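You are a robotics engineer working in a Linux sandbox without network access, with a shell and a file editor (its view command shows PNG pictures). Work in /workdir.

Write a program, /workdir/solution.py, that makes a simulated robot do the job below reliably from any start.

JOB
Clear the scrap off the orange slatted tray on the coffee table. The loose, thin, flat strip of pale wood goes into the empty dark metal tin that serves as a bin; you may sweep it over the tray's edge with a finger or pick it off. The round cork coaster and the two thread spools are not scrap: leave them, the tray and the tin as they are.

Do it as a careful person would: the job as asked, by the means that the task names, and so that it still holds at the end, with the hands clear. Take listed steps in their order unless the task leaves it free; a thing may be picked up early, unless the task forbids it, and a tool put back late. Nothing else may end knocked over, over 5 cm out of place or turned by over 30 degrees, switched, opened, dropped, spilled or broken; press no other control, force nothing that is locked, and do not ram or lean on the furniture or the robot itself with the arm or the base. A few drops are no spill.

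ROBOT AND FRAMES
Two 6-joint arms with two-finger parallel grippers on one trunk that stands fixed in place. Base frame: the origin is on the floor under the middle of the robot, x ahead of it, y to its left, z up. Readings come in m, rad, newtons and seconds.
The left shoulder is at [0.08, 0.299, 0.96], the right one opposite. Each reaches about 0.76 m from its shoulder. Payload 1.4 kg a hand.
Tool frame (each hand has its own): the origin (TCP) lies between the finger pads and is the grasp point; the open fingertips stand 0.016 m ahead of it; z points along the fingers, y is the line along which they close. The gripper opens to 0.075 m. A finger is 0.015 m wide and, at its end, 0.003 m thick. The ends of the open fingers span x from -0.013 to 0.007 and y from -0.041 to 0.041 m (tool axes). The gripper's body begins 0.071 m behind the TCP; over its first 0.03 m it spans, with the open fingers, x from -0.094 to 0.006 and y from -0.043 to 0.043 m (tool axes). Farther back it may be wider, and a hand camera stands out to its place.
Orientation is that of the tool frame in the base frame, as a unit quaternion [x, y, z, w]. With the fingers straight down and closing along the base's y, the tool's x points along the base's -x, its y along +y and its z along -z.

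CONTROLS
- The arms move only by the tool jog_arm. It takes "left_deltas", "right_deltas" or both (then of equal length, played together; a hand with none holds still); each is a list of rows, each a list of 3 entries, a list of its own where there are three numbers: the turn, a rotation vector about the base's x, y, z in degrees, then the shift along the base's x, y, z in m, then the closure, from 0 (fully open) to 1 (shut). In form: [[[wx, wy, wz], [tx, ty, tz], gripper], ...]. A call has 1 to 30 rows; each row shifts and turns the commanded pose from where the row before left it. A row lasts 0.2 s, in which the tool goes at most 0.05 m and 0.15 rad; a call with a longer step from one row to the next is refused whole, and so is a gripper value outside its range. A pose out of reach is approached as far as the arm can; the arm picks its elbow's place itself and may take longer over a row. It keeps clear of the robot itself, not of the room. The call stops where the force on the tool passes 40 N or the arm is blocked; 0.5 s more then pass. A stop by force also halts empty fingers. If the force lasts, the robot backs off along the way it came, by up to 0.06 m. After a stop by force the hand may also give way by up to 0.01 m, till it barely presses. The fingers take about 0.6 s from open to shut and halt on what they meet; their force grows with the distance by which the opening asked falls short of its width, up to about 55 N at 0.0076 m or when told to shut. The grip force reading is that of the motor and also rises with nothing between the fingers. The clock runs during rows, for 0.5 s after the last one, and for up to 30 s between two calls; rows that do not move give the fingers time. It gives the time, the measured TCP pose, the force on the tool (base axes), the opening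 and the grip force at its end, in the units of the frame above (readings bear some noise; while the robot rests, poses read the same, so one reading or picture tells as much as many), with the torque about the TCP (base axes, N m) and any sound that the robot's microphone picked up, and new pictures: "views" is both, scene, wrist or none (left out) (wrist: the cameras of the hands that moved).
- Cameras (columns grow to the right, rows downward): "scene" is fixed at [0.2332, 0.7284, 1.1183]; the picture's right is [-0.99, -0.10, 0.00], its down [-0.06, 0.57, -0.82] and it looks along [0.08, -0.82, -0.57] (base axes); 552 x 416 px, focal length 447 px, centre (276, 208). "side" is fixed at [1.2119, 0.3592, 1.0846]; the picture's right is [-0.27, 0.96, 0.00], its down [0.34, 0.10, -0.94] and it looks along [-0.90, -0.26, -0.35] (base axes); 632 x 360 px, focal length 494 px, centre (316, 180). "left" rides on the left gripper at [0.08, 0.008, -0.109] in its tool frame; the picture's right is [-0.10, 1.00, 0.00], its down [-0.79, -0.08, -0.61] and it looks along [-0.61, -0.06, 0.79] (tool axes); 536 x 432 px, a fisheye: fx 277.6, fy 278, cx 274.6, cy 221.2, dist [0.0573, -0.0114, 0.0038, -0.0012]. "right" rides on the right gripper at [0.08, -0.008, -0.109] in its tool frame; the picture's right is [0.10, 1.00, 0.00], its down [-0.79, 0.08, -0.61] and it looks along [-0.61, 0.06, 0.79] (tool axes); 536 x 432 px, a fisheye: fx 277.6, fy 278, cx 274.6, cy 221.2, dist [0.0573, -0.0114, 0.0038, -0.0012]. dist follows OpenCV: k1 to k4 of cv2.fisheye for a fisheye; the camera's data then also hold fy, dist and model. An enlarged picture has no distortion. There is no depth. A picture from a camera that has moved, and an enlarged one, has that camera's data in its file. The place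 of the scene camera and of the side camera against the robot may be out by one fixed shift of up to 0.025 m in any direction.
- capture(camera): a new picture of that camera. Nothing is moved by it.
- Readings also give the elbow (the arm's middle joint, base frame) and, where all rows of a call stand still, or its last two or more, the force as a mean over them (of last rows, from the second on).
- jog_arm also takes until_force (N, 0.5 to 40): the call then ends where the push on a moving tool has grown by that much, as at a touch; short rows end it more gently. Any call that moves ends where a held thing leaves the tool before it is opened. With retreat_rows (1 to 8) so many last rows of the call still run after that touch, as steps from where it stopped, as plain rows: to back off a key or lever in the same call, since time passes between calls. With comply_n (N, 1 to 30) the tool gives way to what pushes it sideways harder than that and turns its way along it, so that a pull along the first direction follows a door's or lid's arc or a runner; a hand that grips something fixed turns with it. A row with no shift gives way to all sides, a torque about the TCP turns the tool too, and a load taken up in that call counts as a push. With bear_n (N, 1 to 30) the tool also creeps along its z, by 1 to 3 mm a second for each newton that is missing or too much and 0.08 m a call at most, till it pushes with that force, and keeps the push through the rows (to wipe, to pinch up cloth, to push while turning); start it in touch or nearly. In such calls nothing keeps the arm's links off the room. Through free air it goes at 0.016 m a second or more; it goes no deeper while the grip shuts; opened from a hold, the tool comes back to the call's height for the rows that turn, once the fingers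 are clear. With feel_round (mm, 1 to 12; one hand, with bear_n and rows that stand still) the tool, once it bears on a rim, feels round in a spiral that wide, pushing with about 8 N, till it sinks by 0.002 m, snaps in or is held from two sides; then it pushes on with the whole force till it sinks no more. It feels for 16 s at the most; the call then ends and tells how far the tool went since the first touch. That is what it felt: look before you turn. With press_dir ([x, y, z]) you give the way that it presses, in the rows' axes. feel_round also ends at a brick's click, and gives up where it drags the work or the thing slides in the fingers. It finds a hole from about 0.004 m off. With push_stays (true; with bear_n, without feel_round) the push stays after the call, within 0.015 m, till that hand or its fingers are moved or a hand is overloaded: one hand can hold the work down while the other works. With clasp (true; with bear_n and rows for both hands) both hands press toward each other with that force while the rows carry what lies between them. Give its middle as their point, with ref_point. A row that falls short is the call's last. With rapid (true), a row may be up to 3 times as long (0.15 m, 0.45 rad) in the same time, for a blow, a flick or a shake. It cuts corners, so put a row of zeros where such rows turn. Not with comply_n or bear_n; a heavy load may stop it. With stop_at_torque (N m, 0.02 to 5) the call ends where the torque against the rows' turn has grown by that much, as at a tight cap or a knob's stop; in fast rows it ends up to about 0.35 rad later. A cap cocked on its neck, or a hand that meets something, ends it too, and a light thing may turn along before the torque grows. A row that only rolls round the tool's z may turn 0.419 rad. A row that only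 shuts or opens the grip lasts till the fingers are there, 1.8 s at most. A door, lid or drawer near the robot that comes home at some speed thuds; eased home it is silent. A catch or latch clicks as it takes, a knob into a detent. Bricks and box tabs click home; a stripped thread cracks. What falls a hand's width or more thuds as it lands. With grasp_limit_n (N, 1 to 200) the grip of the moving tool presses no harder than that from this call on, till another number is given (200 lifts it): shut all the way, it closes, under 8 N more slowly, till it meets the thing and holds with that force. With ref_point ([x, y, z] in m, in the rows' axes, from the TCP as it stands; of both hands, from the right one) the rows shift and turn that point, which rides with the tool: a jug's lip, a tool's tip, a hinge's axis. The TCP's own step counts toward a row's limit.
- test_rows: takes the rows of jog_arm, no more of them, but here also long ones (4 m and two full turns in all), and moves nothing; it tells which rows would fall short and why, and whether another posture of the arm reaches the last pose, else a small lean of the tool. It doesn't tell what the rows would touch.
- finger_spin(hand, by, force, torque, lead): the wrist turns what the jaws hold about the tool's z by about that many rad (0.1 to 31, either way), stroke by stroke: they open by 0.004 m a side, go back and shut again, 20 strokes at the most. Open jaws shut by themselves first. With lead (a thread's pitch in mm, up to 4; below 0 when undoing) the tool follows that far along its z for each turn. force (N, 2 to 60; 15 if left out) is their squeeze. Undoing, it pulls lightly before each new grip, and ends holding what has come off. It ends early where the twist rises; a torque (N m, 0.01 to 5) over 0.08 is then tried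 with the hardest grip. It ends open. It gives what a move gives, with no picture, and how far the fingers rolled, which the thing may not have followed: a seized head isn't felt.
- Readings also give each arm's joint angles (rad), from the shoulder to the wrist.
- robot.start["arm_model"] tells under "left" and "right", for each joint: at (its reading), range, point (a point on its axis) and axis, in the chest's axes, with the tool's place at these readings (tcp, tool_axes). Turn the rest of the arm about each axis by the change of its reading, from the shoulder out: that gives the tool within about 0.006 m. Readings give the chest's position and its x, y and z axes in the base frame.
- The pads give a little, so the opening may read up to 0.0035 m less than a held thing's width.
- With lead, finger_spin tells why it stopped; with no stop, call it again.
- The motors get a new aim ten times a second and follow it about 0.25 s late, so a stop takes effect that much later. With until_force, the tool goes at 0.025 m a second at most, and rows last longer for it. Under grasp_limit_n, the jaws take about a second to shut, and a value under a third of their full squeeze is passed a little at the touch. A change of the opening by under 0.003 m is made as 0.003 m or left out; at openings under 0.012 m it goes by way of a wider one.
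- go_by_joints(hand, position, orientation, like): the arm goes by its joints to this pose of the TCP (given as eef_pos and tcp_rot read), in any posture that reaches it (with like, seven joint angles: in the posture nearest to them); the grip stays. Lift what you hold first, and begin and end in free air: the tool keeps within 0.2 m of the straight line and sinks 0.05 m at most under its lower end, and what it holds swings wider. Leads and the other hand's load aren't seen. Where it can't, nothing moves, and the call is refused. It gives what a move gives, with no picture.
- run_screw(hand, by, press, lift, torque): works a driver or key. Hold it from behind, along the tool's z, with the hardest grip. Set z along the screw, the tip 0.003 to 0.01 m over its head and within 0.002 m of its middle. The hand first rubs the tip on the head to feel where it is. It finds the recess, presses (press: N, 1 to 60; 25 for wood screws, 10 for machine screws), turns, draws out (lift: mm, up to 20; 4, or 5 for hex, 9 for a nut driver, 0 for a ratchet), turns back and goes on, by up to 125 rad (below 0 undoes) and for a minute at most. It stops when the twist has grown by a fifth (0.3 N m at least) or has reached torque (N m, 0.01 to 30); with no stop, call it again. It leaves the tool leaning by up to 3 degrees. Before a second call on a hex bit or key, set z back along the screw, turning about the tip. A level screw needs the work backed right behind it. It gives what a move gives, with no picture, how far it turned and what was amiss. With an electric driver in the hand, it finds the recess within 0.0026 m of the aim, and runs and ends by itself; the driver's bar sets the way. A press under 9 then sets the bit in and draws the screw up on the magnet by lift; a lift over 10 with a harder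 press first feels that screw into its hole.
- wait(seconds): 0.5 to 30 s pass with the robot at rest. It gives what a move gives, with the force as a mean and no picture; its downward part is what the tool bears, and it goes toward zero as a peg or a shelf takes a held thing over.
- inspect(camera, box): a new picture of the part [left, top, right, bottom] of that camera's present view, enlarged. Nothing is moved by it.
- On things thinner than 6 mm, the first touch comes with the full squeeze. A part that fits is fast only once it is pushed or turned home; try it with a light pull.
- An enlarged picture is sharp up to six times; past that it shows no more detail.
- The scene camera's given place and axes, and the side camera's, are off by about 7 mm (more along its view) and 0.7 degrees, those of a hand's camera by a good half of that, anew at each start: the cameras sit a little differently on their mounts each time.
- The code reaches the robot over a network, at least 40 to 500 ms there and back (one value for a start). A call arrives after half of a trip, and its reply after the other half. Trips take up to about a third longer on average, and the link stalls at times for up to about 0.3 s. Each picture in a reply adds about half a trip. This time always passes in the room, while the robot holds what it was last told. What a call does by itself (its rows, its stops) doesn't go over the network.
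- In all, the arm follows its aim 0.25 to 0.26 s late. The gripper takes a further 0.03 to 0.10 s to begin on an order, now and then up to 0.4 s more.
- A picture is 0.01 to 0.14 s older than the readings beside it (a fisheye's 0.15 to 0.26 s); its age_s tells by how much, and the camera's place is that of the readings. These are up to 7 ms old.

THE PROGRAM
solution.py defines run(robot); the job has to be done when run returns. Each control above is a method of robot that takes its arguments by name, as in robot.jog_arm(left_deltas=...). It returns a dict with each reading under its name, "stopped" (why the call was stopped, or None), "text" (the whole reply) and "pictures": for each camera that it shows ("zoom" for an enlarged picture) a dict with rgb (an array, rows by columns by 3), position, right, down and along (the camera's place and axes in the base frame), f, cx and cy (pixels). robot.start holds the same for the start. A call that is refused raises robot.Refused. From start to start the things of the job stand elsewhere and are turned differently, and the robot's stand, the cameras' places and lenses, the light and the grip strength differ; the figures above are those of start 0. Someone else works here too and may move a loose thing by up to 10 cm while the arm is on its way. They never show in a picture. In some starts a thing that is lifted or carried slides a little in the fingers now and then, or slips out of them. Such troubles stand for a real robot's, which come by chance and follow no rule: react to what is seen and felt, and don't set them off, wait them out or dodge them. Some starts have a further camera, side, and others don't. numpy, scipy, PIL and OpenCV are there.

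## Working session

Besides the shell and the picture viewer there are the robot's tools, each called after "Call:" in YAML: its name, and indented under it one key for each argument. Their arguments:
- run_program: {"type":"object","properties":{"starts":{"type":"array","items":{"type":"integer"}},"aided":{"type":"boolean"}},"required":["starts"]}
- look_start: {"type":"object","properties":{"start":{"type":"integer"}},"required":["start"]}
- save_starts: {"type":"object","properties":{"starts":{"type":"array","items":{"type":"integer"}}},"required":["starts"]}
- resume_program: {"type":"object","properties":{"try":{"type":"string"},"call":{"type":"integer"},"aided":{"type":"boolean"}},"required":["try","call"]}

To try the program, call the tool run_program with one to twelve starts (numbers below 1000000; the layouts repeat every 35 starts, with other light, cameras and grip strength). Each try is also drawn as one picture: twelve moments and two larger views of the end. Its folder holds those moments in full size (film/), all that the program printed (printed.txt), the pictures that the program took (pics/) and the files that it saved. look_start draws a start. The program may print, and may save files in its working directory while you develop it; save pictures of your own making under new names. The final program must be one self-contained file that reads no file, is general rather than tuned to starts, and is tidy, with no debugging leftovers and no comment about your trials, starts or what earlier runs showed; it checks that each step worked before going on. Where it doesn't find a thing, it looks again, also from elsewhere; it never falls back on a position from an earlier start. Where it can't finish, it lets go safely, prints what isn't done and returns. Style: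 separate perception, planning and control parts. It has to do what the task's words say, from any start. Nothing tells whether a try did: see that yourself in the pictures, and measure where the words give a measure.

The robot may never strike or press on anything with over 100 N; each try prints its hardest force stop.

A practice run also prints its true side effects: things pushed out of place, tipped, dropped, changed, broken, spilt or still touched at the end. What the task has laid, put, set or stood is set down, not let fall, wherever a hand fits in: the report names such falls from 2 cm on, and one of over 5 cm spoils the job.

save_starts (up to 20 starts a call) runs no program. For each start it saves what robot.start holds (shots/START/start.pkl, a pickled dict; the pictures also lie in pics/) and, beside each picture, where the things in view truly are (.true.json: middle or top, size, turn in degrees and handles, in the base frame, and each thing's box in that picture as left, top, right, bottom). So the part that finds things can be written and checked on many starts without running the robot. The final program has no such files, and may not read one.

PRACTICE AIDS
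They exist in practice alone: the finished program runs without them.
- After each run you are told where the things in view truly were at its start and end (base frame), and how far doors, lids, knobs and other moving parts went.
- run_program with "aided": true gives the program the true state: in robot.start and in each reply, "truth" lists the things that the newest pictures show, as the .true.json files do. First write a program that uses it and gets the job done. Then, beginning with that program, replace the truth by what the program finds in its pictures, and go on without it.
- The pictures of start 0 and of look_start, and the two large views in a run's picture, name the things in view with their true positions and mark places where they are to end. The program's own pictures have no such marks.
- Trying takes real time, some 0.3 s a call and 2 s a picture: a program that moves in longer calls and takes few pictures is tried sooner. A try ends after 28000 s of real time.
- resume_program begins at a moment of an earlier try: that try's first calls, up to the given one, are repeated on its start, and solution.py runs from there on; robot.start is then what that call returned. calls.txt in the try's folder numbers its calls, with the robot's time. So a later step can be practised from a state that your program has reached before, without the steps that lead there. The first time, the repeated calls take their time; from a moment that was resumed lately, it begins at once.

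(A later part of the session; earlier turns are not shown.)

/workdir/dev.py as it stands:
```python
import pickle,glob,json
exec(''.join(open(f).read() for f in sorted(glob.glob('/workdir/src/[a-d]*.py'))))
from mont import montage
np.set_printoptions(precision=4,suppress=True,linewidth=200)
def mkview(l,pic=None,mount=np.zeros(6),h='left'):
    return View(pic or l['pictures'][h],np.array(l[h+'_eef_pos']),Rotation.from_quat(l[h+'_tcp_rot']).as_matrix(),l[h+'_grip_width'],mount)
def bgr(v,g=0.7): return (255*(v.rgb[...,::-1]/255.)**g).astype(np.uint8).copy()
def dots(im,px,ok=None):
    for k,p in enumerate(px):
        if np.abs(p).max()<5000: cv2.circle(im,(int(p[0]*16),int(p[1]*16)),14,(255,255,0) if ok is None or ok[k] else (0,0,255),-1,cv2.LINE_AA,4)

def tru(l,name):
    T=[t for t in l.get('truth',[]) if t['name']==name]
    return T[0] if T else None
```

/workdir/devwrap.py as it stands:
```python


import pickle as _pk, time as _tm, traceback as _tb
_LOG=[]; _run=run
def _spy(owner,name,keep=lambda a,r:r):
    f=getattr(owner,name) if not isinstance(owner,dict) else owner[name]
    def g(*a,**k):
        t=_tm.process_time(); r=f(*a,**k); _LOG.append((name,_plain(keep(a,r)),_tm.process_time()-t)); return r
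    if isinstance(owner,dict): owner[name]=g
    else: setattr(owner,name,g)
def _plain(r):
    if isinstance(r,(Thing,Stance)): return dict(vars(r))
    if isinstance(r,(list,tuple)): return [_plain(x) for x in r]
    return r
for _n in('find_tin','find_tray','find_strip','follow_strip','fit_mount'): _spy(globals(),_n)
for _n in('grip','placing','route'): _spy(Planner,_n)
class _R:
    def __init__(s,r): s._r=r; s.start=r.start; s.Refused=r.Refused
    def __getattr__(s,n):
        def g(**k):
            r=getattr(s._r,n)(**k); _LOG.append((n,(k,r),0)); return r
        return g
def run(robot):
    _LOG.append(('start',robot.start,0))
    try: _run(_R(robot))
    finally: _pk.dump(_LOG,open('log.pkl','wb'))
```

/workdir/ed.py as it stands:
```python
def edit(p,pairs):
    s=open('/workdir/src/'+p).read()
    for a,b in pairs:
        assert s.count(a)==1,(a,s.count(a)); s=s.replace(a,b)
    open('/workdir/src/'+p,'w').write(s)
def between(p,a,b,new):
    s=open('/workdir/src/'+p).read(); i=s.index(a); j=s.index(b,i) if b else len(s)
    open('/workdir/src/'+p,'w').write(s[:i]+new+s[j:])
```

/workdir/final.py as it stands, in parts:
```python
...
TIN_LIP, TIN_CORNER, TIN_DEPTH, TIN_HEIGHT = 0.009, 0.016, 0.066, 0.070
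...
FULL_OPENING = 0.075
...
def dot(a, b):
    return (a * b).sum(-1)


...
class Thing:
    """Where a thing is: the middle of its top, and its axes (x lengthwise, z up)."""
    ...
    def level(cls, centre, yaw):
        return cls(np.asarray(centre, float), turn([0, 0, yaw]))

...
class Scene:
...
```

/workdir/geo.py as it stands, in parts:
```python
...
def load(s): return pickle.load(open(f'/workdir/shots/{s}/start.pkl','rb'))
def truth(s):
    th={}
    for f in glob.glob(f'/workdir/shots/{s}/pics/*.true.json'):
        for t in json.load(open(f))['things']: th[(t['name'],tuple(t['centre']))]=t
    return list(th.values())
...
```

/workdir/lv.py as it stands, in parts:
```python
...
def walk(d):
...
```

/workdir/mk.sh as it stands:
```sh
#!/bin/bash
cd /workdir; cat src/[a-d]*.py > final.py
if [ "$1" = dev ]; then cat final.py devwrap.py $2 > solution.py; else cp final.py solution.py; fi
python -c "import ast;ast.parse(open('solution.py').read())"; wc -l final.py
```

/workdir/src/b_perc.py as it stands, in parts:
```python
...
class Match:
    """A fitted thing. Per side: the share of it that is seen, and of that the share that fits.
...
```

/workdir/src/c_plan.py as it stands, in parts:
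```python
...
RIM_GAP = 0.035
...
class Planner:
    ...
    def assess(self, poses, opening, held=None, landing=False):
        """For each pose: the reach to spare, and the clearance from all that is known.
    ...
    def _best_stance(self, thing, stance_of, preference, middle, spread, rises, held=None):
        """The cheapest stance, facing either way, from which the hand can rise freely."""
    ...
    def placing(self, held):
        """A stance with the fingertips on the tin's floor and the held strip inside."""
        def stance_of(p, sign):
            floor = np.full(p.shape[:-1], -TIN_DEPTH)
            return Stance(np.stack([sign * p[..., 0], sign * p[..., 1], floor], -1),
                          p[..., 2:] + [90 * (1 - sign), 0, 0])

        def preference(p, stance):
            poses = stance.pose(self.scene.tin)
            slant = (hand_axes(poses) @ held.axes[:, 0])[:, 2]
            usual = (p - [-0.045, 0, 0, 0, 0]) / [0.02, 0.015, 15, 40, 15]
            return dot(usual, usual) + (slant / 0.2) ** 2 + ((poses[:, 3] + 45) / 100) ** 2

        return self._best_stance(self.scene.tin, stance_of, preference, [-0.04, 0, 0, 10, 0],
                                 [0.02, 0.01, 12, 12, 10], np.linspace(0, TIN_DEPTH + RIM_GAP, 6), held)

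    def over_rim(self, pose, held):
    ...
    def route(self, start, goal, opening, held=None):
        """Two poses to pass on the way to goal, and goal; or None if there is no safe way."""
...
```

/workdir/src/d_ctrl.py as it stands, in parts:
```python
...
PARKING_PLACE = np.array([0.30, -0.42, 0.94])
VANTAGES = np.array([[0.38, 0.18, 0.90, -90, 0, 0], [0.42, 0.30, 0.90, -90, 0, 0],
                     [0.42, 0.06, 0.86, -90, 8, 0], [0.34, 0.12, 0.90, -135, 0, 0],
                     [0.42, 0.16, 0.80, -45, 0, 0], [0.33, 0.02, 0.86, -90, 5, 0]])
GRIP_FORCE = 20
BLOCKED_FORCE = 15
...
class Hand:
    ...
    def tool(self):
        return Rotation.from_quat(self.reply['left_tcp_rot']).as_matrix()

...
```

```bash
cd /workdir && cat > e1_tmp.py <<'EOF'
from ed import *
edit('d_ctrl.py',[
("""VANTAGES = np.array([[0.38, 0.18, 0.90, -90, 0, 0], [0.42, 0.30, 0.90, -90, 0, 0],
                     [0.42, 0.06, 0.86, -90, 8, 0], [0.34, 0.12, 0.90, -135, 0, 0],
                     [0.42, 0.16, 0.80, -45, 0, 0], [0.33, 0.02, 0.86, -90, 5, 0]])
""","""VANTAGES = np.array([[0.38, 0.18, 0.90, -90, 0, 0], [0.44, 0.13, 0.89, -90, 3, 0],
                     [0.34, 0.12, 0.90, -135, 0, 0], [0.42, 0.16, 0.80, -45, 0, 0],
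                     [0.42, 0.30, 0.90, -90, 0, 0], [0.38, 0.04, 0.86, -90, 5, 0]])
"""),
])
EOF
python e1_tmp.py; rm e1_tmp.py; ./mk.sh; awk 'length>100{print FILENAME": "FNR": "$0}' src/*.py; cat t8.py | head -50; python -m pyflakes final.py 2>&1 | head
```

```text
1088 final.py
src/b_perc.py: 233:     return Match(thing, seen, fitting.max(0), np.mean(seen * (fitting.max(0) + fitting.mean(0) - 1)))
src/b_perc.py: 259:             place = Thing.level(grid[row + half, column + half], yaws[scores[:, row, column].argmax()])
src/c_plan.py: 81:         out, up = dot(joint - self.foot, radial) - self.shoulder[0], joint[..., 2] - self.shoulder[1]
src/c_plan.py: 241:                                  [0.02, 0.01, 12, 12, 10], np.linspace(0, TIN_DEPTH + RIM_GAP, 6), held)
src/d_ctrl.py: 222:         self.held = Thing(hand.tool.T @ (strip.centre - hand.tcp) * [1, 0, 1], hand.tool.T @ strip.axes)
from dev import *
import geo,time,sys
np.set_printoptions(precision=3)
for s in ([int(a) for a in sys.argv[1].split(',')] if len(sys.argv)>1 else range(35)):
    st=geo.load(s); T={t['name']:t for t in geo.truth(s)}
    tr=T['slatted sofa arm tray']; tn=T['loaf tin']
    sc=Scene(Thing.level(np.array(tn['centre'])+[0,0,.035],tn['yaw']),Thing.level(np.array(tr['centre'])+[0,0,.097],0))
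    P=Planner(st,sc); strip=Thing.level(sc.tray.centre+[-.012,.033,.0025],86); t0=time.time()
    al=np.linspace(-.04,.04,17); g=P.grip(strip,al,np.where(al>.02,1,.7)); gp=g.pose(strip)
    tool=hand_axes(gp); tcp=gp[:3]-tool@TIP-[0,0,.006]
    held=Thing(tool.T@(strip.centre-tcp),tool.T@strip.axes); t1=time.time()
    p=P.placing(held); t2=time.time()
    print(s,'tray',sc.tray.centre[:2],'tin',sc.tin.centre[:2],tn['yaw'],'| grip',g.place[0].round(3),gp[3:5].round(),P.assess(raised(gp,np.array([0,HOVER])),GRIP_OPENING,None,True)[0],end=' ')
    if p is None: print('NO PLACING'); continue
    pp=p.pose(sc.tin); hv=P.over_rim(pp,held); a=P.assess(np.linspace(pp,hv,8),GRIP_OPENING,held,True)
    r=P.route(raised(gp,HOVER),hv,.018,held); t3=time.time()
    print('| place',p.place[:2],pp[3:].round(),'sp %.3f cl %.3f hv %.3f'%(a[0].min(),a[1].min(),hv[2]),end=' ')
    if r is None: print('NO ROUTE'); continue
    c=np.array([raised(gp,HOVER)]+r); a=P.assess(np.linspace(c[:-1],c[1:],20),.018,held)
    print('| route sp %.3f cl %.3f'%(a[0].min(),a[1].min()),'t %.1f %.1f %.1f'%(t1-t0,t2-t1,t3-t2))
python3.13: No module named pyflakes
```

```bash
cd /workdir && cat > e1_tmp.py <<'EOF'
from ed import *
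edit('b_perc.py',[
("""    return Match(thing, seen, fitting.max(0), np.mean(seen * (fitting.max(0) + fitting.mean(0) - 1)))
""","""    score = np.mean(seen * (fitting.max(0) + fitting.mean(0) - 1))
    return Match(thing, seen, fitting.max(0), score)
"""),
("""            place = Thing.level(grid[row + half, column + half], yaws[scores[:, row, column].argmax()])
            found.append((best[row, column], place))
""","""            yaw = yaws[scores[:, row, column].argmax()]
            found.append((best[row, column], Thing.level(grid[row + half, column + half], yaw)))
"""),
])
edit('c_plan.py',[
("""        out, up = dot(joint - self.foot, radial) - self.shoulder[0], joint[..., 2] - self.shoulder[1]
""","""        out = dot(joint - self.foot, radial) - self.shoulder[0]
        up = joint[..., 2] - self.shoulder[1]
"""),
("""        return self._best_stance(self.scene.tin, stance_of, preference, [-0.04, 0, 0, 10, 0],
                                 [0.02, 0.01, 12, 12, 10], np.linspace(0, TIN_DEPTH + RIM_GAP, 6), held)
""","""        rises = np.linspace(0, TIN_DEPTH + RIM_GAP, 6)
        return self._best_stance(self.scene.tin, stance_of, preference, [-0.04, 0, 0, 10, 0],
                                 [0.02, 0.01, 12, 12, 10], rises, held)
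"""),
])
edit('d_ctrl.py',[
("""        self.held = Thing(hand.tool.T @ (strip.centre - hand.tcp) * [1, 0, 1], hand.tool.T @ strip.axes)
""","""        between_fingers = hand.tool.T @ (strip.centre - hand.tcp) * [1, 0, 1]
        self.held = Thing(between_fingers, hand.tool.T @ strip.axes)
"""),
])
EOF
python e1_tmp.py; rm e1_tmp.py; ./mk.sh dev; awk 'length>100{print FILENAME": "FNR": "$0}' src/*.py
cat > t21.py <<'EOF'
from dev import *
import geo
for s in (2,3,14,16,25):
    st=geo.load(s); T={t['name']:t for t in geo.truth(s)}
    tr=T['slatted sofa arm tray']; tn=T['loaf tin']
    sc=Scene(Thing.level(np.array(tn['centre'])+[0,0,.035],tn['yaw']),Thing.level(np.array(tr['centre'])+[0,0,.097],0))
    P=Planner(st,sc)
    print(s,P.assess(VANTAGES,FULL_OPENING),[P.route(VANTAGES[i-1],VANTAGES[i],FULL_OPENING) is not None for i in range(6)])
EOF
python t21.py
```

```text
1092 final.py
2 (array([0.0817, 0.0641, 0.0813, 0.0979, 0.0809, 0.0798]), array([0.1673, 0.2225, 0.1195, 0.1832, 0.2064, 0.1552])) [True, True, True, True, True, True]
3 (array([0.0817, 0.0641, 0.0814, 0.0981, 0.0808, 0.0799]), array([0.1673, 0.2225, 0.1195, 0.1832, 0.2064, 0.1552])) [True, True, True, True, True, True]
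14 (array([0.0816, 0.0639, 0.0813, 0.0979, 0.0807, 0.0798]), array([0.1673, 0.2225, 0.1195, 0.1832, 0.2064, 0.1552])) [True, True, True, True, True, True]
16 (array([0.0819, 0.0643, 0.0813, 0.0981, 0.081 , 0.08  ]), array([0.1673, 0.2225, 0.1195, 0.1832, 0.2064, 0.1552])) [True, True, True, True, True, True]
25 (array([0.0818, 0.0641, 0.0813, 0.0979, 0.0809, 0.0798]), array([0.1673, 0.2225, 0.1195, 0.1832, 0.2064, 0.1552])) [True, True, True, True, True, True]
```

Call:
run_program:
  starts: [105,106,107,108,109,110,111,112,113,114,115,116]
  aided: false

```text
start 105: the program ran to its end; ended at 99 s after 55 calls; force stops 0; side effects: none; picture: runs/012_start105/film.png
truly, at the start (base frame, m): plant label middle [0.388, -0.057, 0.675], turned 86.0 degrees; loaf tin middle [0.289, 0.2, 0.515], turned -70.0 degrees; thread spool middle [0.32, -0.11, 0.696], turned 90.0 degrees; thread spool middle [0.482, -0.1, 0.703], turned 90.0 degrees; cork coaster middle [0.445, -0.092, 0.677], turned 90.0 degrees; slatted sofa arm tray middle [0.4, -0.09, 0.577], turned -180.0 degrees
truly, at the end (base frame, m): plant label middle [0.281, 0.216, 0.485], turned 109.0 degrees; loaf tin middle [0.289, 0.2, 0.515], turned -70.0 degrees; thread spool middle [0.482, -0.1, 0.703], turned 90.0 degrees; cork coaster middle [0.445, -0.093, 0.677], turned 90.0 degrees; thread spool middle [0.32, -0.11, 0.696], turned 90.0 degrees; slatted sofa arm tray middle [0.4, -0.09, 0.577], turned 180.0 degrees
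Done: the strip lies in the tin.

start 106: the program ran to its end; ended at 105 s after 57 calls; force stops 0; side effects: none; picture: runs/012_start106/film.png
truly, at the start (base frame, m): plant label middle [0.338, -0.107, 0.675], turned 86.0 degrees; loaf tin middle [0.366, 0.144, 0.515], turned 94.0 degrees; thread spool middle [0.432, -0.15, 0.703], turned 90.0 degrees; cork coaster middle [0.395, -0.142, 0.677], turned 90.0 degrees; thread spool middle [0.27, -0.16, 0.696], turned 90.0 degrees; slatted sofa arm tray middle [0.35, -0.14, 0.577], turned -180.0 degrees; coffee table middle [0.35, -0.055, 0.242], turned 87.0 degrees
truly, at the end (base frame, m): plant label middle [0.359, 0.164, 0.485], turned 93.0 degrees; loaf tin middle [0.366, 0.144, 0.515], turned 94.0 degrees; thread spool middle [0.27, -0.16, 0.696], turned 90.0 degrees; thread spool middle [0.432, -0.15, 0.703], turned 90.0 degrees; cork coaster middle [0.395, -0.143, 0.677], turned 90.0 degrees; slatted sofa arm tray middle [0.35, -0.14, 0.577], turned 180.0 degrees
Done: the strip lies in the tin.

start 107: the program ran to its end; ended at 108 s after 62 calls; force stops 0; side effects: none; picture: runs/012_start107/film.png
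truly, at the start (base frame, m): plant label middle [0.438, -0.157, 0.675], turned 86.0 degrees; loaf tin middle [0.494, 0.076, 0.515], turned -154.0 degrees; thread spool middle [0.37, -0.21, 0.696], turned 90.0 degrees; cork coaster middle [0.495, -0.192, 0.677], turned 90.0 degrees; thread spool middle [0.532, -0.2, 0.703], turned 90.0 degrees; slatted sofa arm tray middle [0.45, -0.19, 0.577], turned -180.0 degrees
truly, at the end (base frame, m): plant label middle [0.468, 0.08, 0.485], turned -146.0 degrees; loaf tin middle [0.494, 0.076, 0.515], turned -154.0 degrees; thread spool middle [0.37, -0.21, 0.696], turned 90.0 degrees; thread spool middle [0.532, -0.2, 0.703], turned 90.0 degrees; cork coaster middle [0.495, -0.193, 0.677], turned 90.0 degrees; slatted sofa arm tray middle [0.45, -0.19, 0.577], turned 180.0 degrees
Done: the strip lies in the tin.

start 108: the program ran to its end; ended at 95 s after 56 calls; force stops 0; side effects: none; picture: runs/012_start108/film.png
truly, at the start (base frame, m): plant label middle [0.338, -0.107, 0.675], turned 86.0 degrees; loaf tin middle [0.221, 0.095, 0.515], turned 3.0 degrees; thread spool middle [0.432, -0.15, 0.703], turned 90.0 degrees; cork coaster middle [0.395, -0.142, 0.677], turned 90.0 degrees; thread spool middle [0.27, -0.16, 0.696], turned 90.0 degrees; slatted sofa arm tray middle [0.35, -0.14, 0.577], turned -180.0 degrees
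truly, at the end (base frame, m): plant label middle [0.219, 0.1, 0.485], turned -176.0 degrees; loaf tin middle [0.221, 0.095, 0.515], turned 3.0 degrees; thread spool middle [0.27, -0.16, 0.696], turned 90.0 degrees; thread spool middle [0.432, -0.15, 0.703], turned 90.0 degrees; cork coaster middle [0.395, -0.143, 0.677], turned 90.0 degrees; slatted sofa arm tray middle [0.35, -0.14, 0.577], turned 180.0 degrees
Done: the strip lies in the tin.

start 109: the program ran to its end; ended at 82 s after 57 calls; force stops 0; side effects: none; picture: runs/012_start109/film.png
truly, at the start (base frame, m): plant label middle [0.388, -0.107, 0.675], turned 86.0 degrees; loaf tin middle [0.349, 0.155, 0.515], turned -52.0 degrees; thread spool middle [0.32, -0.16, 0.696], turned 90.0 degrees; thread spool middle [0.482, -0.15, 0.703], turned 90.0 degrees; cork coaster middle [0.445, -0.142, 0.677], turned 90.0 degrees; slatted sofa arm tray middle [0.4, -0.14, 0.577], turned -180.0 degrees
truly, at the end (base frame, m): plant label middle [0.334, 0.169, 0.485], turned 127.0 degrees; loaf tin middle [0.349, 0.155, 0.515], turned -52.0 degrees; thread spool middle [0.32, -0.16, 0.696], turned 90.0 degrees; thread spool middle [0.482, -0.15, 0.703], turned 90.0 degrees; cork coaster middle [0.445, -0.143, 0.677], turned 90.0 degrees; slatted sofa arm tray middle [0.4, -0.14, 0.577], turned -180.0 degrees
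Done: the strip lies in the tin.

start 110: the program ran to its end; ended at 99 s after 57 calls; force stops 0; side effects: none; picture: runs/012_start110/film.png
truly, at the start (base frame, m): plant label middle [0.388, -0.107, 0.675], turned 86.0 degrees; loaf tin middle [0.29, 0.147, 0.515], turned -112.0 degrees; thread spool middle [0.32, -0.16, 0.696], turned 90.0 degrees; thread spool middle [0.482, -0.15, 0.703], turned 90.0 degrees; cork coaster middle [0.445, -0.142, 0.677], turned 90.0 degrees; slatted sofa arm tray middle [0.4, -0.14, 0.577], turned -180.0 degrees
truly, at the end (base frame, m): plant label middle [0.29, 0.163, 0.485], turned 67.0 degrees; loaf tin middle [0.29, 0.147, 0.515], turned -112.0 degrees; thread spool middle [0.32, -0.16, 0.696], turned 90.0 degrees; thread spool middle [0.482, -0.15, 0.703], turned 90.0 degrees; cork coaster middle [0.445, -0.143, 0.677], turned 90.0 degrees; slatted sofa arm tray middle [0.4, -0.14, 0.577], turned 180.0 degrees
Done: the strip lies in the tin.

start 111: the program ran to its end; ended at 84 s after 55 calls; force stops 0; side effects: none; picture: runs/012_start111/film.png
truly, at the start (base frame, m): plant label middle [0.338, -0.107, 0.675], turned 86.0 degrees; loaf tin middle [0.293, 0.147, 0.515], turned 150.0 degrees; thread spool middle [0.432, -0.15, 0.703], turned 90.0 degrees; cork coaster middle [0.395, -0.142, 0.677], turned 90.0 degrees; thread spool middle [0.27, -0.16, 0.696], turned 90.0 degrees; slatted sofa arm tray middle [0.35, -0.14, 0.577], turned -180.0 degrees; coffee table middle [0.35, -0.055, 0.242], turned 87.0 degrees
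truly, at the end (base frame, m): plant label middle [0.272, 0.16, 0.485], turned 149.0 degrees; loaf tin middle [0.293, 0.147, 0.515], turned 150.0 degrees; thread spool middle [0.27, -0.16, 0.696], turned 90.0 degrees; thread spool middle [0.432, -0.15, 0.703], turned 90.0 degrees; cork coaster middle [0.395, -0.143, 0.677], turned 90.0 degrees; slatted sofa arm tray middle [0.35, -0.14, 0.577], turned -180.0 degrees
Done: the strip lies in the tin.

start 112: the program ran to its end; ended at 100 s after 57 calls; force stops 0; side effects: none; picture: runs/012_start112/film.png
truly, at the start (base frame, m): plant label middle [0.338, -0.107, 0.675], turned 86.0 degrees; loaf tin middle [0.306, 0.105, 0.515], turned 179.0 degrees; thread spool middle [0.432, -0.15, 0.703], turned 90.0 degrees; cork coaster middle [0.395, -0.142, 0.677], turned 90.0 degrees; thread spool middle [0.27, -0.16, 0.696], turned 90.0 degrees; slatted sofa arm tray middle [0.35, -0.14, 0.577], turned -180.0 degrees
truly, at the end (base frame, m): plant label middle [0.285, 0.111, 0.485], turned 180.0 degrees; loaf tin middle [0.306, 0.105, 0.515], turned 179.0 degrees; thread spool middle [0.27, -0.16, 0.696], turned 90.0 degrees; thread spool middle [0.432, -0.15, 0.703], turned 90.0 degrees; cork coaster middle [0.395, -0.143, 0.677], turned 90.0 degrees; slatted sofa arm tray middle [0.35, -0.14, 0.577], turned 180.0 degrees
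Done: the strip lies in the tin.

start 113: the program ran to its end; ended at 88 s after 59 calls; force stops 0; side effects: none; picture: runs/012_start113/film.png
truly, at the start (base frame, m): plant label middle [0.338, -0.107, 0.675], turned 86.0 degrees; loaf tin middle [0.458, 0.132, 0.515], turned 8.0 degrees; thread spool middle [0.432, -0.15, 0.703], turned 90.0 degrees; cork coaster middle [0.395, -0.142, 0.677], turned 90.0 degrees; thread spool middle [0.27, -0.16, 0.696], turned 90.0 degrees; slatted sofa arm tray middle [0.35, -0.14, 0.577], turned -180.0 degrees
truly, at the end (base frame, m): plant label middle [0.435, 0.136, 0.485], turned -172.0 degrees; loaf tin middle [0.458, 0.132, 0.515], turned 8.0 degrees; thread spool middle [0.27, -0.16, 0.696], turned 90.0 degrees; thread spool middle [0.432, -0.15, 0.703], turned 90.0 degrees; cork coaster middle [0.395, -0.143, 0.677], turned 90.0 degrees; slatted sofa arm tray middle [0.35, -0.14, 0.577], turned -180.0 degrees
Done: the strip lies in the tin.

start 114: the program ran to its end; ended at 85 s after 53 calls; force stops 0; side effects: none; picture: runs/012_start114/film.png
truly, at the start (base frame, m): plant label middle [0.338, -0.107, 0.675], turned 86.0 degrees; loaf tin middle [0.273, 0.164, 0.515], turned -31.0 degrees; thread spool middle [0.432, -0.15, 0.703], turned 90.0 degrees; cork coaster middle [0.395, -0.142, 0.677], turned 90.0 degrees; thread spool middle [0.27, -0.16, 0.696], turned 90.0 degrees; slatted sofa arm tray middle [0.35, -0.14, 0.577], turned -180.0 degrees
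truly, at the end (base frame, m): plant label middle [0.256, 0.175, 0.485], turned 148.0 degrees; loaf tin middle [0.273, 0.164, 0.515], turned -31.0 degrees; thread spool middle [0.27, -0.16, 0.696], turned 90.0 degrees; thread spool middle [0.432, -0.15, 0.703], turned 90.0 degrees; cork coaster middle [0.395, -0.143, 0.677], turned 90.0 degrees; slatted sofa arm tray middle [0.35, -0.14, 0.577], turned -180.0 degrees
Done: the strip lies in the tin.

start 115: the program ran to its end; ended at 97 s after 62 calls; force stops 0; side effects: none; picture: runs/012_start115/film.png
truly, at the start (base frame, m): plant label middle [0.438, -0.157, 0.675], turned 86.0 degrees; loaf tin middle [0.533, 0.067, 0.515], turned -180.0 degrees; thread spool middle [0.37, -0.21, 0.696], turned 90.0 degrees; cork coaster middle [0.495, -0.192, 0.677], turned 90.0 degrees; thread spool middle [0.532, -0.2, 0.703], turned 90.0 degrees; slatted sofa arm tray middle [0.45, -0.19, 0.577], turned -180.0 degrees; coffee table middle [0.45, -0.105, 0.242], turned 87.0 degrees
truly, at the end (base frame, m): plant label middle [0.518, 0.073, 0.485], turned -168.0 degrees; loaf tin middle [0.533, 0.067, 0.515], turned -180.0 degrees; thread spool middle [0.37, -0.21, 0.696], turned 90.0 degrees; thread spool middle [0.532, -0.2, 0.703], turned 90.0 degrees; cork coaster middle [0.495, -0.193, 0.677], turned 90.0 degrees; slatted sofa arm tray middle [0.45, -0.19, 0.577], turned -180.0 degrees
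Done: the strip lies in the tin.

start 116: the program ran to its end; ended at 94 s after 60 calls; force stops 0; side effects: none; picture: runs/012_start116/film.png
truly, at the start (base frame, m): plant label middle [0.388, -0.057, 0.675], turned 86.0 degrees; loaf tin middle [0.458, 0.198, 0.515], turned -112.0 degrees; thread spool middle [0.32, -0.11, 0.696], turned 90.0 degrees; thread spool middle [0.482, -0.1, 0.703], turned 90.0 degrees; cork coaster middle [0.445, -0.092, 0.677], turned 90.0 degrees; slatted sofa arm tray middle [0.4, -0.09, 0.577], turned -180.0 degrees
truly, at the end (base frame, m): plant label middle [0.456, 0.22, 0.485], turned 68.0 degrees; loaf tin middle [0.458, 0.198, 0.515], turned -112.0 degrees; thread spool middle [0.482, -0.1, 0.703], turned 90.0 degrees; cork coaster middle [0.445, -0.092, 0.677], turned 90.0 degrees; thread spool middle [0.32, -0.11, 0.696], turned 90.0 degrees; slatted sofa arm tray middle [0.4, -0.09, 0.577], turned -180.0 degrees
Done: the strip lies in the tin.
```

View /workdir/runs/012_start115/film.png

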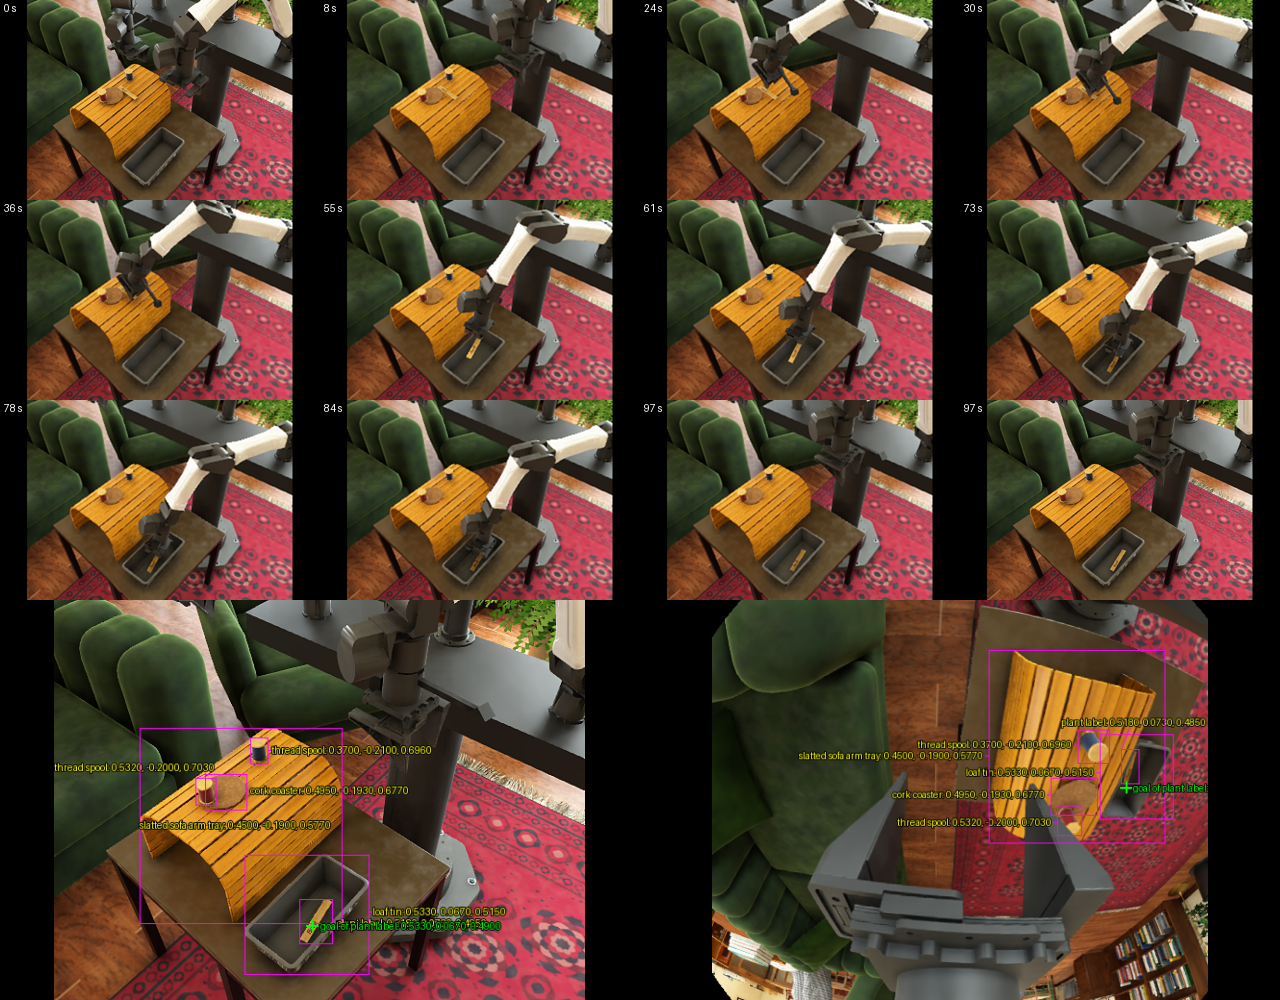

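```bash
cd /workdir && cat > t22.py <<'EOF'
from lv import *
import os,sys
for d in sorted(os.listdir('runs')):
    if d[:3] not in sys.argv[1].split(',') or not os.path.exists(f'runs/{d}/log.pkl'): continue
    L=load(d); S=[Thing(**x) for n,x,t in L if n in('find_strip','follow_strip') and x]; Tn=[Thing(**x) for n,x,t in L if n=='find_tin' and x]
    F=np.array([x[1]['left_wrist_force'] for n,x,t in L if n=='jog_arm'])
    print(d,'strip d',(np.abs(np.diff([s.centre for s in S[:-1]],axis=0)).max(0)*1e3).round(),'tin d',(np.abs(np.diff([s.centre for s in Tn],axis=0)).max(0)*1e3).round(),'Fmax',np.linalg.norm(F,axis=1).max().round(1),'none',[n for n,x,t in L if x is None],'cpu',round(sum(t for n,x,t in L),1))
EOF
python t22.py 012
```

```text
012_start105 strip d [ 4. 21.  5.] tin d [18. 12.  7.] Fmax 15.2 none [] cpu 14.0
012_start106 strip d [16. 32. 21.] tin d [11. 11. 18.] Fmax 12.2 none [] cpu 14.9
012_start107 strip d [10. 34. 18.] tin d [ 5.  3. 13.] Fmax 13.4 none [] cpu 12.4
012_start108 strip d [1. 5. 7.] tin d [ 7.  6. 16.] Fmax 13.9 none [] cpu 12.3
012_start109 strip d [13. 20. 18.] tin d [10.  9.  9.] Fmax 13.2 none [] cpu 11.3
012_start110 strip d [18.  5.  8.] tin d [17.  9.  4.] Fmax 11.9 none [] cpu 13.5
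012_start111 strip d [20. 20. 14.] tin d [11. 16.  7.] Fmax 11.5 none [] cpu 13.8
012_start112 strip d [30. 10. 13.] tin d [11. 15.  5.] Fmax 9.8 none [] cpu 12.2
012_start113 strip d [10. 24. 11.] tin d [18.  7.  8.] Fmax 11.3 none [] cpu 13.5
012_start114 strip d [ 9. 10.  7.] tin d [9. 3. 2.] Fmax 12.8 none [] cpu 11.2
012_start115 strip d [18. 32.  4.] tin d [ 5. 14.  2.] Fmax 17.4 none [] cpu 12.8
012_start116 strip d [ 3.  4. 24.] tin d [ 4. 23.  5.] Fmax 12.4 none [] cpu 11.5
```

```bash
cd /workdir && ./mk.sh && cmp solution.py final.py && grep -nE "open\(|pickle|truth|_LOG|print\(" solution.py; grep -n "#" solution.py; python - <<'EOF'
import ast,re,random
src=open('/workdir/solution.py').read()
t=ast.parse(src)
names=[n.name for n in ast.walk(t) if isinstance(n,(ast.FunctionDef,ast.ClassDef))]+[x.id for n in t.body if isinstance(n,ast.Assign) for tg in n.targets for x in ast.walk(tg) if isinstance(x,ast.Name)]
print('unused:',[n for n in set(names) if len(re.findall(r'\b'+n+r'\b',src))<2])
random.seed(5)
L=list(range(12,35))+list(range(0,13))
S=[35*random.randrange(10,28000)+l for l in L]
print(S[:12],S[12:24],S[24:],sep='\n')
EOF
```

```text
1092 final.py
921:                print('Trying again:', setback)
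1090:        print('Not done: the strip is not known to lie in the tin;', reason)
1092:        print('Done: the strip lies in the tin.')
19:# ------------------------------------------------------------------------------------------ shapes
27:# Half of the tray's arch: distance from its middle, height against its top.
34:# Sections through a finger, from its tip: tool z, back x, front x, thickness.
131:# -------------------------------------------------------------------------------------- perception
497:# ---------------------------------------------------------------------------------------- planning
771:# ----------------------------------------------------------------------------------------- control
unused: ['run']
[714747, 293313, 851074, 411545, 912326, 792207, 965458, 848909, 748145, 608251, 33622, 964133]
[534369, 890285, 285976, 744652, 59843, 180244, 130195, 426751, 538332, 283148, 437044, 623945]
[117286, 658562, 286303, 15369, 838920, 248891, 468447, 320888, 209169, 878545, 446996, 183377]
```

Call:
run_program:
  starts: [714747,293313,851074,411545,912326,792207,965458,848909,748145,608251,33622,964133]
  aided: false

```text
start 714747: the program ran to its end; ended at 107 s after 60 calls; force stops 0; side effects: none; picture: runs/013_start714747/film.png
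truly, at the start (base frame, m): plant label middle [0.388, -0.107, 0.675], turned 86.0 degrees; loaf tin middle [0.327, 0.146, 0.515], turned -2.0 degrees; thread spool middle [0.32, -0.16, 0.696], turned 90.0 degrees; thread spool middle [0.482, -0.15, 0.703], turned 90.0 degrees; cork coaster middle [0.445, -0.142, 0.677], turned 90.0 degrees; slatted sofa arm tray middle [0.4, -0.14, 0.577], turned -180.0 degrees; coffee table middle [0.4, -0.055, 0.242], turned 87.0 degrees
truly, at the end (base frame, m): plant label middle [0.307, 0.152, 0.485], turned 177.0 degrees; loaf tin middle [0.327, 0.146, 0.515], turned -2.0 degrees; thread spool middle [0.32, -0.16, 0.696], turned 90.0 degrees; thread spool middle [0.482, -0.15, 0.703], turned 90.0 degrees; cork coaster middle [0.445, -0.143, 0.677], turned 90.0 degrees; slatted sofa arm tray middle [0.4, -0.14, 0.577], turned 180.0 degrees
Done: the strip lies in the tin.

start 293313: the program ran to its end; ended at 102 s after 60 calls; force stops 0; side effects: none; picture: runs/013_start293313/film.png
truly, at the start (base frame, m): plant label middle [0.438, -0.057, 0.675], turned 86.0 degrees; loaf tin middle [0.424, 0.196, 0.515], turned 133.0 degrees; thread spool middle [0.37, -0.11, 0.696], turned 90.0 degrees; thread spool middle [0.532, -0.1, 0.703], turned 90.0 degrees; cork coaster middle [0.495, -0.092, 0.677], turned 90.0 degrees; slatted sofa arm tray middle [0.45, -0.09, 0.577], turned -180.0 degrees
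truly, at the end (base frame, m): plant label middle [0.41, 0.205, 0.485], turned 133.0 degrees; loaf tin middle [0.424, 0.196, 0.515], turned 133.0 degrees; thread spool middle [0.37, -0.11, 0.696], turned 90.0 degrees; cork coaster middle [0.495, -0.093, 0.677], turned 90.0 degrees; thread spool middle [0.532, -0.1, 0.703], turned 90.0 degrees; slatted sofa arm tray middle [0.45, -0.09, 0.577], turned 180.0 degrees
Done: the strip lies in the tin.

start 851074: the program ran to its end; ended at 112 s after 61 calls; force stops 0; side effects: none; picture: runs/013_start851074/film.png
truly, at the start (base frame, m): plant label middle [0.338, -0.107, 0.675], turned 86.0 degrees; loaf tin middle [0.241, 0.123, 0.515], turned 10.0 degrees; thread spool middle [0.432, -0.15, 0.703], turned 90.0 degrees; cork coaster middle [0.395, -0.142, 0.677], turned 90.0 degrees; thread spool middle [0.27, -0.16, 0.696], turned 90.0 degrees; slatted sofa arm tray middle [0.35, -0.14, 0.577], turned -180.0 degrees; coffee table middle [0.35, -0.055, 0.242], turned 87.0 degrees
truly, at the end (base frame, m): plant label middle [0.23, 0.124, 0.485], turned -168.0 degrees; loaf tin middle [0.241, 0.123, 0.515], turned 10.0 degrees; thread spool middle [0.27, -0.16, 0.696], turned 90.0 degrees; thread spool middle [0.432, -0.15, 0.703], turned 90.0 degrees; cork coaster middle [0.395, -0.143, 0.677], turned 90.0 degrees; slatted sofa arm tray middle [0.35, -0.14, 0.577], turned -180.0 degrees
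Done: the strip lies in the tin.

start 411545: the program ran to its end; ended at 103 s after 52 calls; force stops 0; side effects: none; picture: runs/013_start411545/film.png
truly, at the start (base frame, m): plant label middle [0.388, -0.107, 0.675], turned 86.0 degrees; loaf tin middle [0.26, 0.17, 0.515], turned 174.0 degrees; thread spool middle [0.32, -0.16, 0.696], turned 90.0 degrees; cork coaster middle [0.445, -0.142, 0.677], turned 90.0 degrees; thread spool middle [0.482, -0.15, 0.703], turned 90.0 degrees; slatted sofa arm tray middle [0.4, -0.14, 0.577], turned -180.0 degrees; coffee table middle [0.4, -0.055, 0.242], turned 87.0 degrees
truly, at the end (base frame, m): plant label middle [0.246, 0.177, 0.485], turned 173.0 degrees; loaf tin middle [0.26, 0.17, 0.515], turned 174.0 degrees; thread spool middle [0.32, -0.16, 0.696], turned 90.0 degrees; thread spool middle [0.482, -0.15, 0.703], turned 90.0 degrees; cork coaster middle [0.445, -0.143, 0.677], turned 90.0 degrees; slatted sofa arm tray middle [0.4, -0.14, 0.577], turned 180.0 degrees
Done: the strip lies in the tin.

start 912326: the program ran to its end; ended at 88 s after 60 calls; force stops 0; side effects: none; picture: runs/013_start912326/film.png
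truly, at the start (base frame, m): plant label middle [0.438, -0.157, 0.675], turned 86.0 degrees; loaf tin middle [0.537, 0.062, 0.515], turned -19.0 degrees; thread spool middle [0.37, -0.21, 0.696], turned 90.0 degrees; thread spool middle [0.532, -0.2, 0.703], turned 90.0 degrees; cork coaster middle [0.495, -0.192, 0.677], turned 90.0 degrees; slatted sofa arm tray middle [0.45, -0.19, 0.577], turned -180.0 degrees; coffee table middle [0.45, -0.105, 0.242], turned 87.0 degrees
truly, at the end (base frame, m): plant label middle [0.517, 0.072, 0.485], turned 156.0 degrees; loaf tin middle [0.537, 0.062, 0.515], turned -19.0 degrees; thread spool middle [0.37, -0.21, 0.696], turned 90.0 degrees; cork coaster middle [0.495, -0.193, 0.677], turned 90.0 degrees; thread spool middle [0.532, -0.2, 0.703], turned 90.0 degrees; slatted sofa arm tray middle [0.45, -0.19, 0.577], turned 180.0 degrees
Done: the strip lies in the tin.

start 792207: the program ran to its end; ended at 103 s after 59 calls; force stops 0; side effects: none; picture: runs/013_start792207/film.png
truly, at the start (base frame, m): plant label middle [0.438, -0.107, 0.675], turned 86.0 degrees; loaf tin middle [0.488, 0.193, 0.515], turned 2.0 degrees; thread spool middle [0.37, -0.16, 0.696], turned 90.0 degrees; cork coaster middle [0.495, -0.142, 0.677], turned 90.0 degrees; thread spool middle [0.532, -0.15, 0.703], turned 90.0 degrees; slatted sofa arm tray middle [0.45, -0.14, 0.577], turned -180.0 degrees; coffee table middle [0.45, -0.055, 0.242], turned 87.0 degrees
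truly, at the end (base frame, m): plant label middle [0.467, 0.196, 0.485], turned -179.0 degrees; loaf tin middle [0.488, 0.193, 0.515], turned 2.0 degrees; thread spool middle [0.37, -0.16, 0.696], turned 90.0 degrees; cork coaster middle [0.495, -0.143, 0.677], turned 90.0 degrees; thread spool middle [0.532, -0.15, 0.703], turned 90.0 degrees
Done: the strip lies in the tin.

start 965458: the program ran to its end; ended at 98 s after 57 calls; force stops 0; side effects: none; picture: runs/013_start965458/film.png
truly, at the start (base frame, m): plant label middle [0.388, -0.107, 0.675], turned 86.0 degrees; loaf tin middle [0.369, 0.131, 0.515], turned -18.0 degrees; thread spool middle [0.32, -0.16, 0.696], turned 90.0 degrees; thread spool middle [0.482, -0.15, 0.703], turned 90.0 degrees; cork coaster middle [0.445, -0.142, 0.677], turned 90.0 degrees; slatted sofa arm tray middle [0.4, -0.14, 0.577], turned -180.0 degrees; coffee table middle [0.4, -0.055, 0.242], turned 87.0 degrees
truly, at the end (base frame, m): plant label middle [0.347, 0.141, 0.485], turned 161.0 degrees; loaf tin middle [0.369, 0.131, 0.515], turned -18.0 degrees; thread spool middle [0.32, -0.16, 0.696], turned 90.0 degrees; thread spool middle [0.482, -0.15, 0.703], turned 90.0 degrees; cork coaster middle [0.445, -0.143, 0.677], turned 90.0 degrees; slatted sofa arm tray middle [0.4, -0.14, 0.577], turned -180.0 degrees
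Done: the strip lies in the tin.

start 848909: the program ran to its end; ended at 103 s after 56 calls; force stops 0; side effects: none; picture: runs/013_start848909/film.png
truly, at the start (base frame, m): plant label middle [0.338, -0.107, 0.675], turned 86.0 degrees; loaf tin middle [0.271, 0.146, 0.515], turned -155.0 degrees; thread spool middle [0.432, -0.15, 0.703], turned 90.0 degrees; cork coaster middle [0.395, -0.142, 0.677], turned 90.0 degrees; thread spool middle [0.27, -0.16, 0.696], turned 90.0 degrees; slatted sofa arm tray middle [0.35, -0.14, 0.577], turned -180.0 degrees; coffee table middle [0.35, -0.055, 0.242], turned 87.0 degrees
truly, at the end (base frame, m): plant label middle [0.249, 0.142, 0.485], turned -157.0 degrees; loaf tin middle [0.271, 0.146, 0.515], turned -155.0 degrees; thread spool middle [0.27, -0.16, 0.696], turned 90.0 degrees; thread spool middle [0.432, -0.15, 0.703], turned 90.0 degrees; cork coaster middle [0.395, -0.143, 0.677], turned 90.0 degrees; slatted sofa arm tray middle [0.35, -0.14, 0.577], turned -180.0 degrees
Done: the strip lies in the tin.

start 748145: the program ran to its end; ended at 95 s after 54 calls; force stops 0; side effects: none; picture: runs/013_start748145/film.png
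truly, at the start (base frame, m): plant label middle [0.338, -0.107, 0.675], turned 86.0 degrees; loaf tin middle [0.379, 0.144, 0.515], turned 175.0 degrees; thread spool middle [0.432, -0.15, 0.703], turned 90.0 degrees; cork coaster middle [0.395, -0.142, 0.677], turned 90.0 degrees; thread spool middle [0.27, -0.16, 0.696], turned 90.0 degrees; slatted sofa arm tray middle [0.35, -0.14, 0.577], turned -180.0 degrees
truly, at the end (base frame, m): plant label middle [0.358, 0.148, 0.485], turned 175.0 degrees; loaf tin middle [0.379, 0.144, 0.515], turned 176.0 degrees; thread spool middle [0.27, -0.16, 0.696], turned 90.0 degrees; thread spool middle [0.432, -0.15, 0.703], turned 90.0 degrees; cork coaster middle [0.395, -0.143, 0.677], turned 90.0 degrees; slatted sofa arm tray middle [0.35, -0.14, 0.577], turned -180.0 degrees
Done: the strip lies in the tin.

start 608251: the program ran to its end; ended at 98 s after 55 calls; force stops 0; side effects: none; picture: runs/013_start608251/film.png
truly, at the start (base frame, m): plant label middle [0.438, -0.107, 0.675], turned 86.0 degrees; loaf tin middle [0.347, 0.162, 0.515], turned 42.0 degrees; thread spool middle [0.37, -0.16, 0.696], turned 90.0 degrees; cork coaster middle [0.495, -0.142, 0.677], turned 90.0 degrees; thread spool middle [0.532, -0.15, 0.703], turned 90.0 degrees; slatted sofa arm tray middle [0.45, -0.14, 0.577], turned -180.0 degrees
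truly, at the end (base frame, m): plant label middle [0.331, 0.156, 0.485], turned -140.0 degrees; loaf tin middle [0.347, 0.162, 0.515], turned 42.0 degrees; thread spool middle [0.37, -0.16, 0.696], turned 90.0 degrees; cork coaster middle [0.495, -0.143, 0.677], turned 90.0 degrees; thread spool middle [0.532, -0.15, 0.703], turned 90.0 degrees
Done: the strip lies in the tin.

start 33622: the program ran to its end; ended at 96 s after 57 calls; force stops 0; side effects: none; picture: runs/013_start33622/film.png
truly, at the start (base frame, m): plant label middle [0.388, -0.107, 0.675], turned 86.0 degrees; loaf tin middle [0.333, 0.15, 0.515], turned -8.0 degrees; thread spool middle [0.482, -0.15, 0.703], turned 90.0 degrees; cork coaster middle [0.445, -0.142, 0.677], turned 90.0 degrees; thread spool middle [0.32, -0.16, 0.696], turned 90.0 degrees; slatted sofa arm tray middle [0.4, -0.14, 0.577], turned -180.0 degrees; coffee table middle [0.4, -0.055, 0.242], turned 87.0 degrees
truly, at the end (base frame, m): plant label middle [0.316, 0.154, 0.485], turned 171.0 degrees; loaf tin middle [0.333, 0.15, 0.515], turned -8.0 degrees; thread spool middle [0.32, -0.16, 0.696], turned 90.0 degrees; thread spool middle [0.482, -0.15, 0.703], turned 90.0 degrees; cork coaster middle [0.445, -0.143, 0.677], turned 90.0 degrees; slatted sofa arm tray middle [0.4, -0.14, 0.577], turned -180.0 degrees
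Done: the strip lies in the tin.

start 964133: the program ran to its end; ended at 101 s after 56 calls; force stops 0; side effects: none; picture: runs/013_start964133/film.png
truly, at the start (base frame, m): plant label middle [0.388, -0.107, 0.675], turned 86.0 degrees; loaf tin middle [0.328, 0.14, 0.515], turned -31.0 degrees; thread spool middle [0.32, -0.16, 0.696], turned 90.0 degrees; thread spool middle [0.482, -0.15, 0.703], turned 90.0 degrees; cork coaster middle [0.445, -0.142, 0.677], turned 90.0 degrees; slatted sofa arm tray middle [0.4, -0.14, 0.577], turned -180.0 degrees; coffee table middle [0.4, -0.055, 0.242], turned 87.0 degrees
truly, at the end (base frame, m): plant label middle [0.312, 0.146, 0.485], turned 147.0 degrees; loaf tin middle [0.328, 0.14, 0.515], turned -31.0 degrees; thread spool middle [0.32, -0.16, 0.696], turned 90.0 degrees; thread spool middle [0.482, -0.15, 0.703], turned 90.0 degrees; cork coaster middle [0.445, -0.143, 0.677], turned 90.0 degrees; slatted sofa arm tray middle [0.4, -0.14, 0.577], turned -180.0 degrees
Done: the strip lies in the tin.
```

```bash
cd /workdir && cmp solution.py final.py && md5sum solution.py && ls runs | tail -14
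```

```text
f1f6c4892e41d29e70dc86acde0140d7  solution.py
012_start115
012_start116
013_start293313
013_start33622
013_start411545
013_start608251
013_start714747
013_start748145
013_start792207
013_start848909
013_start851074
013_start912326
013_start964133
013_start965458
```

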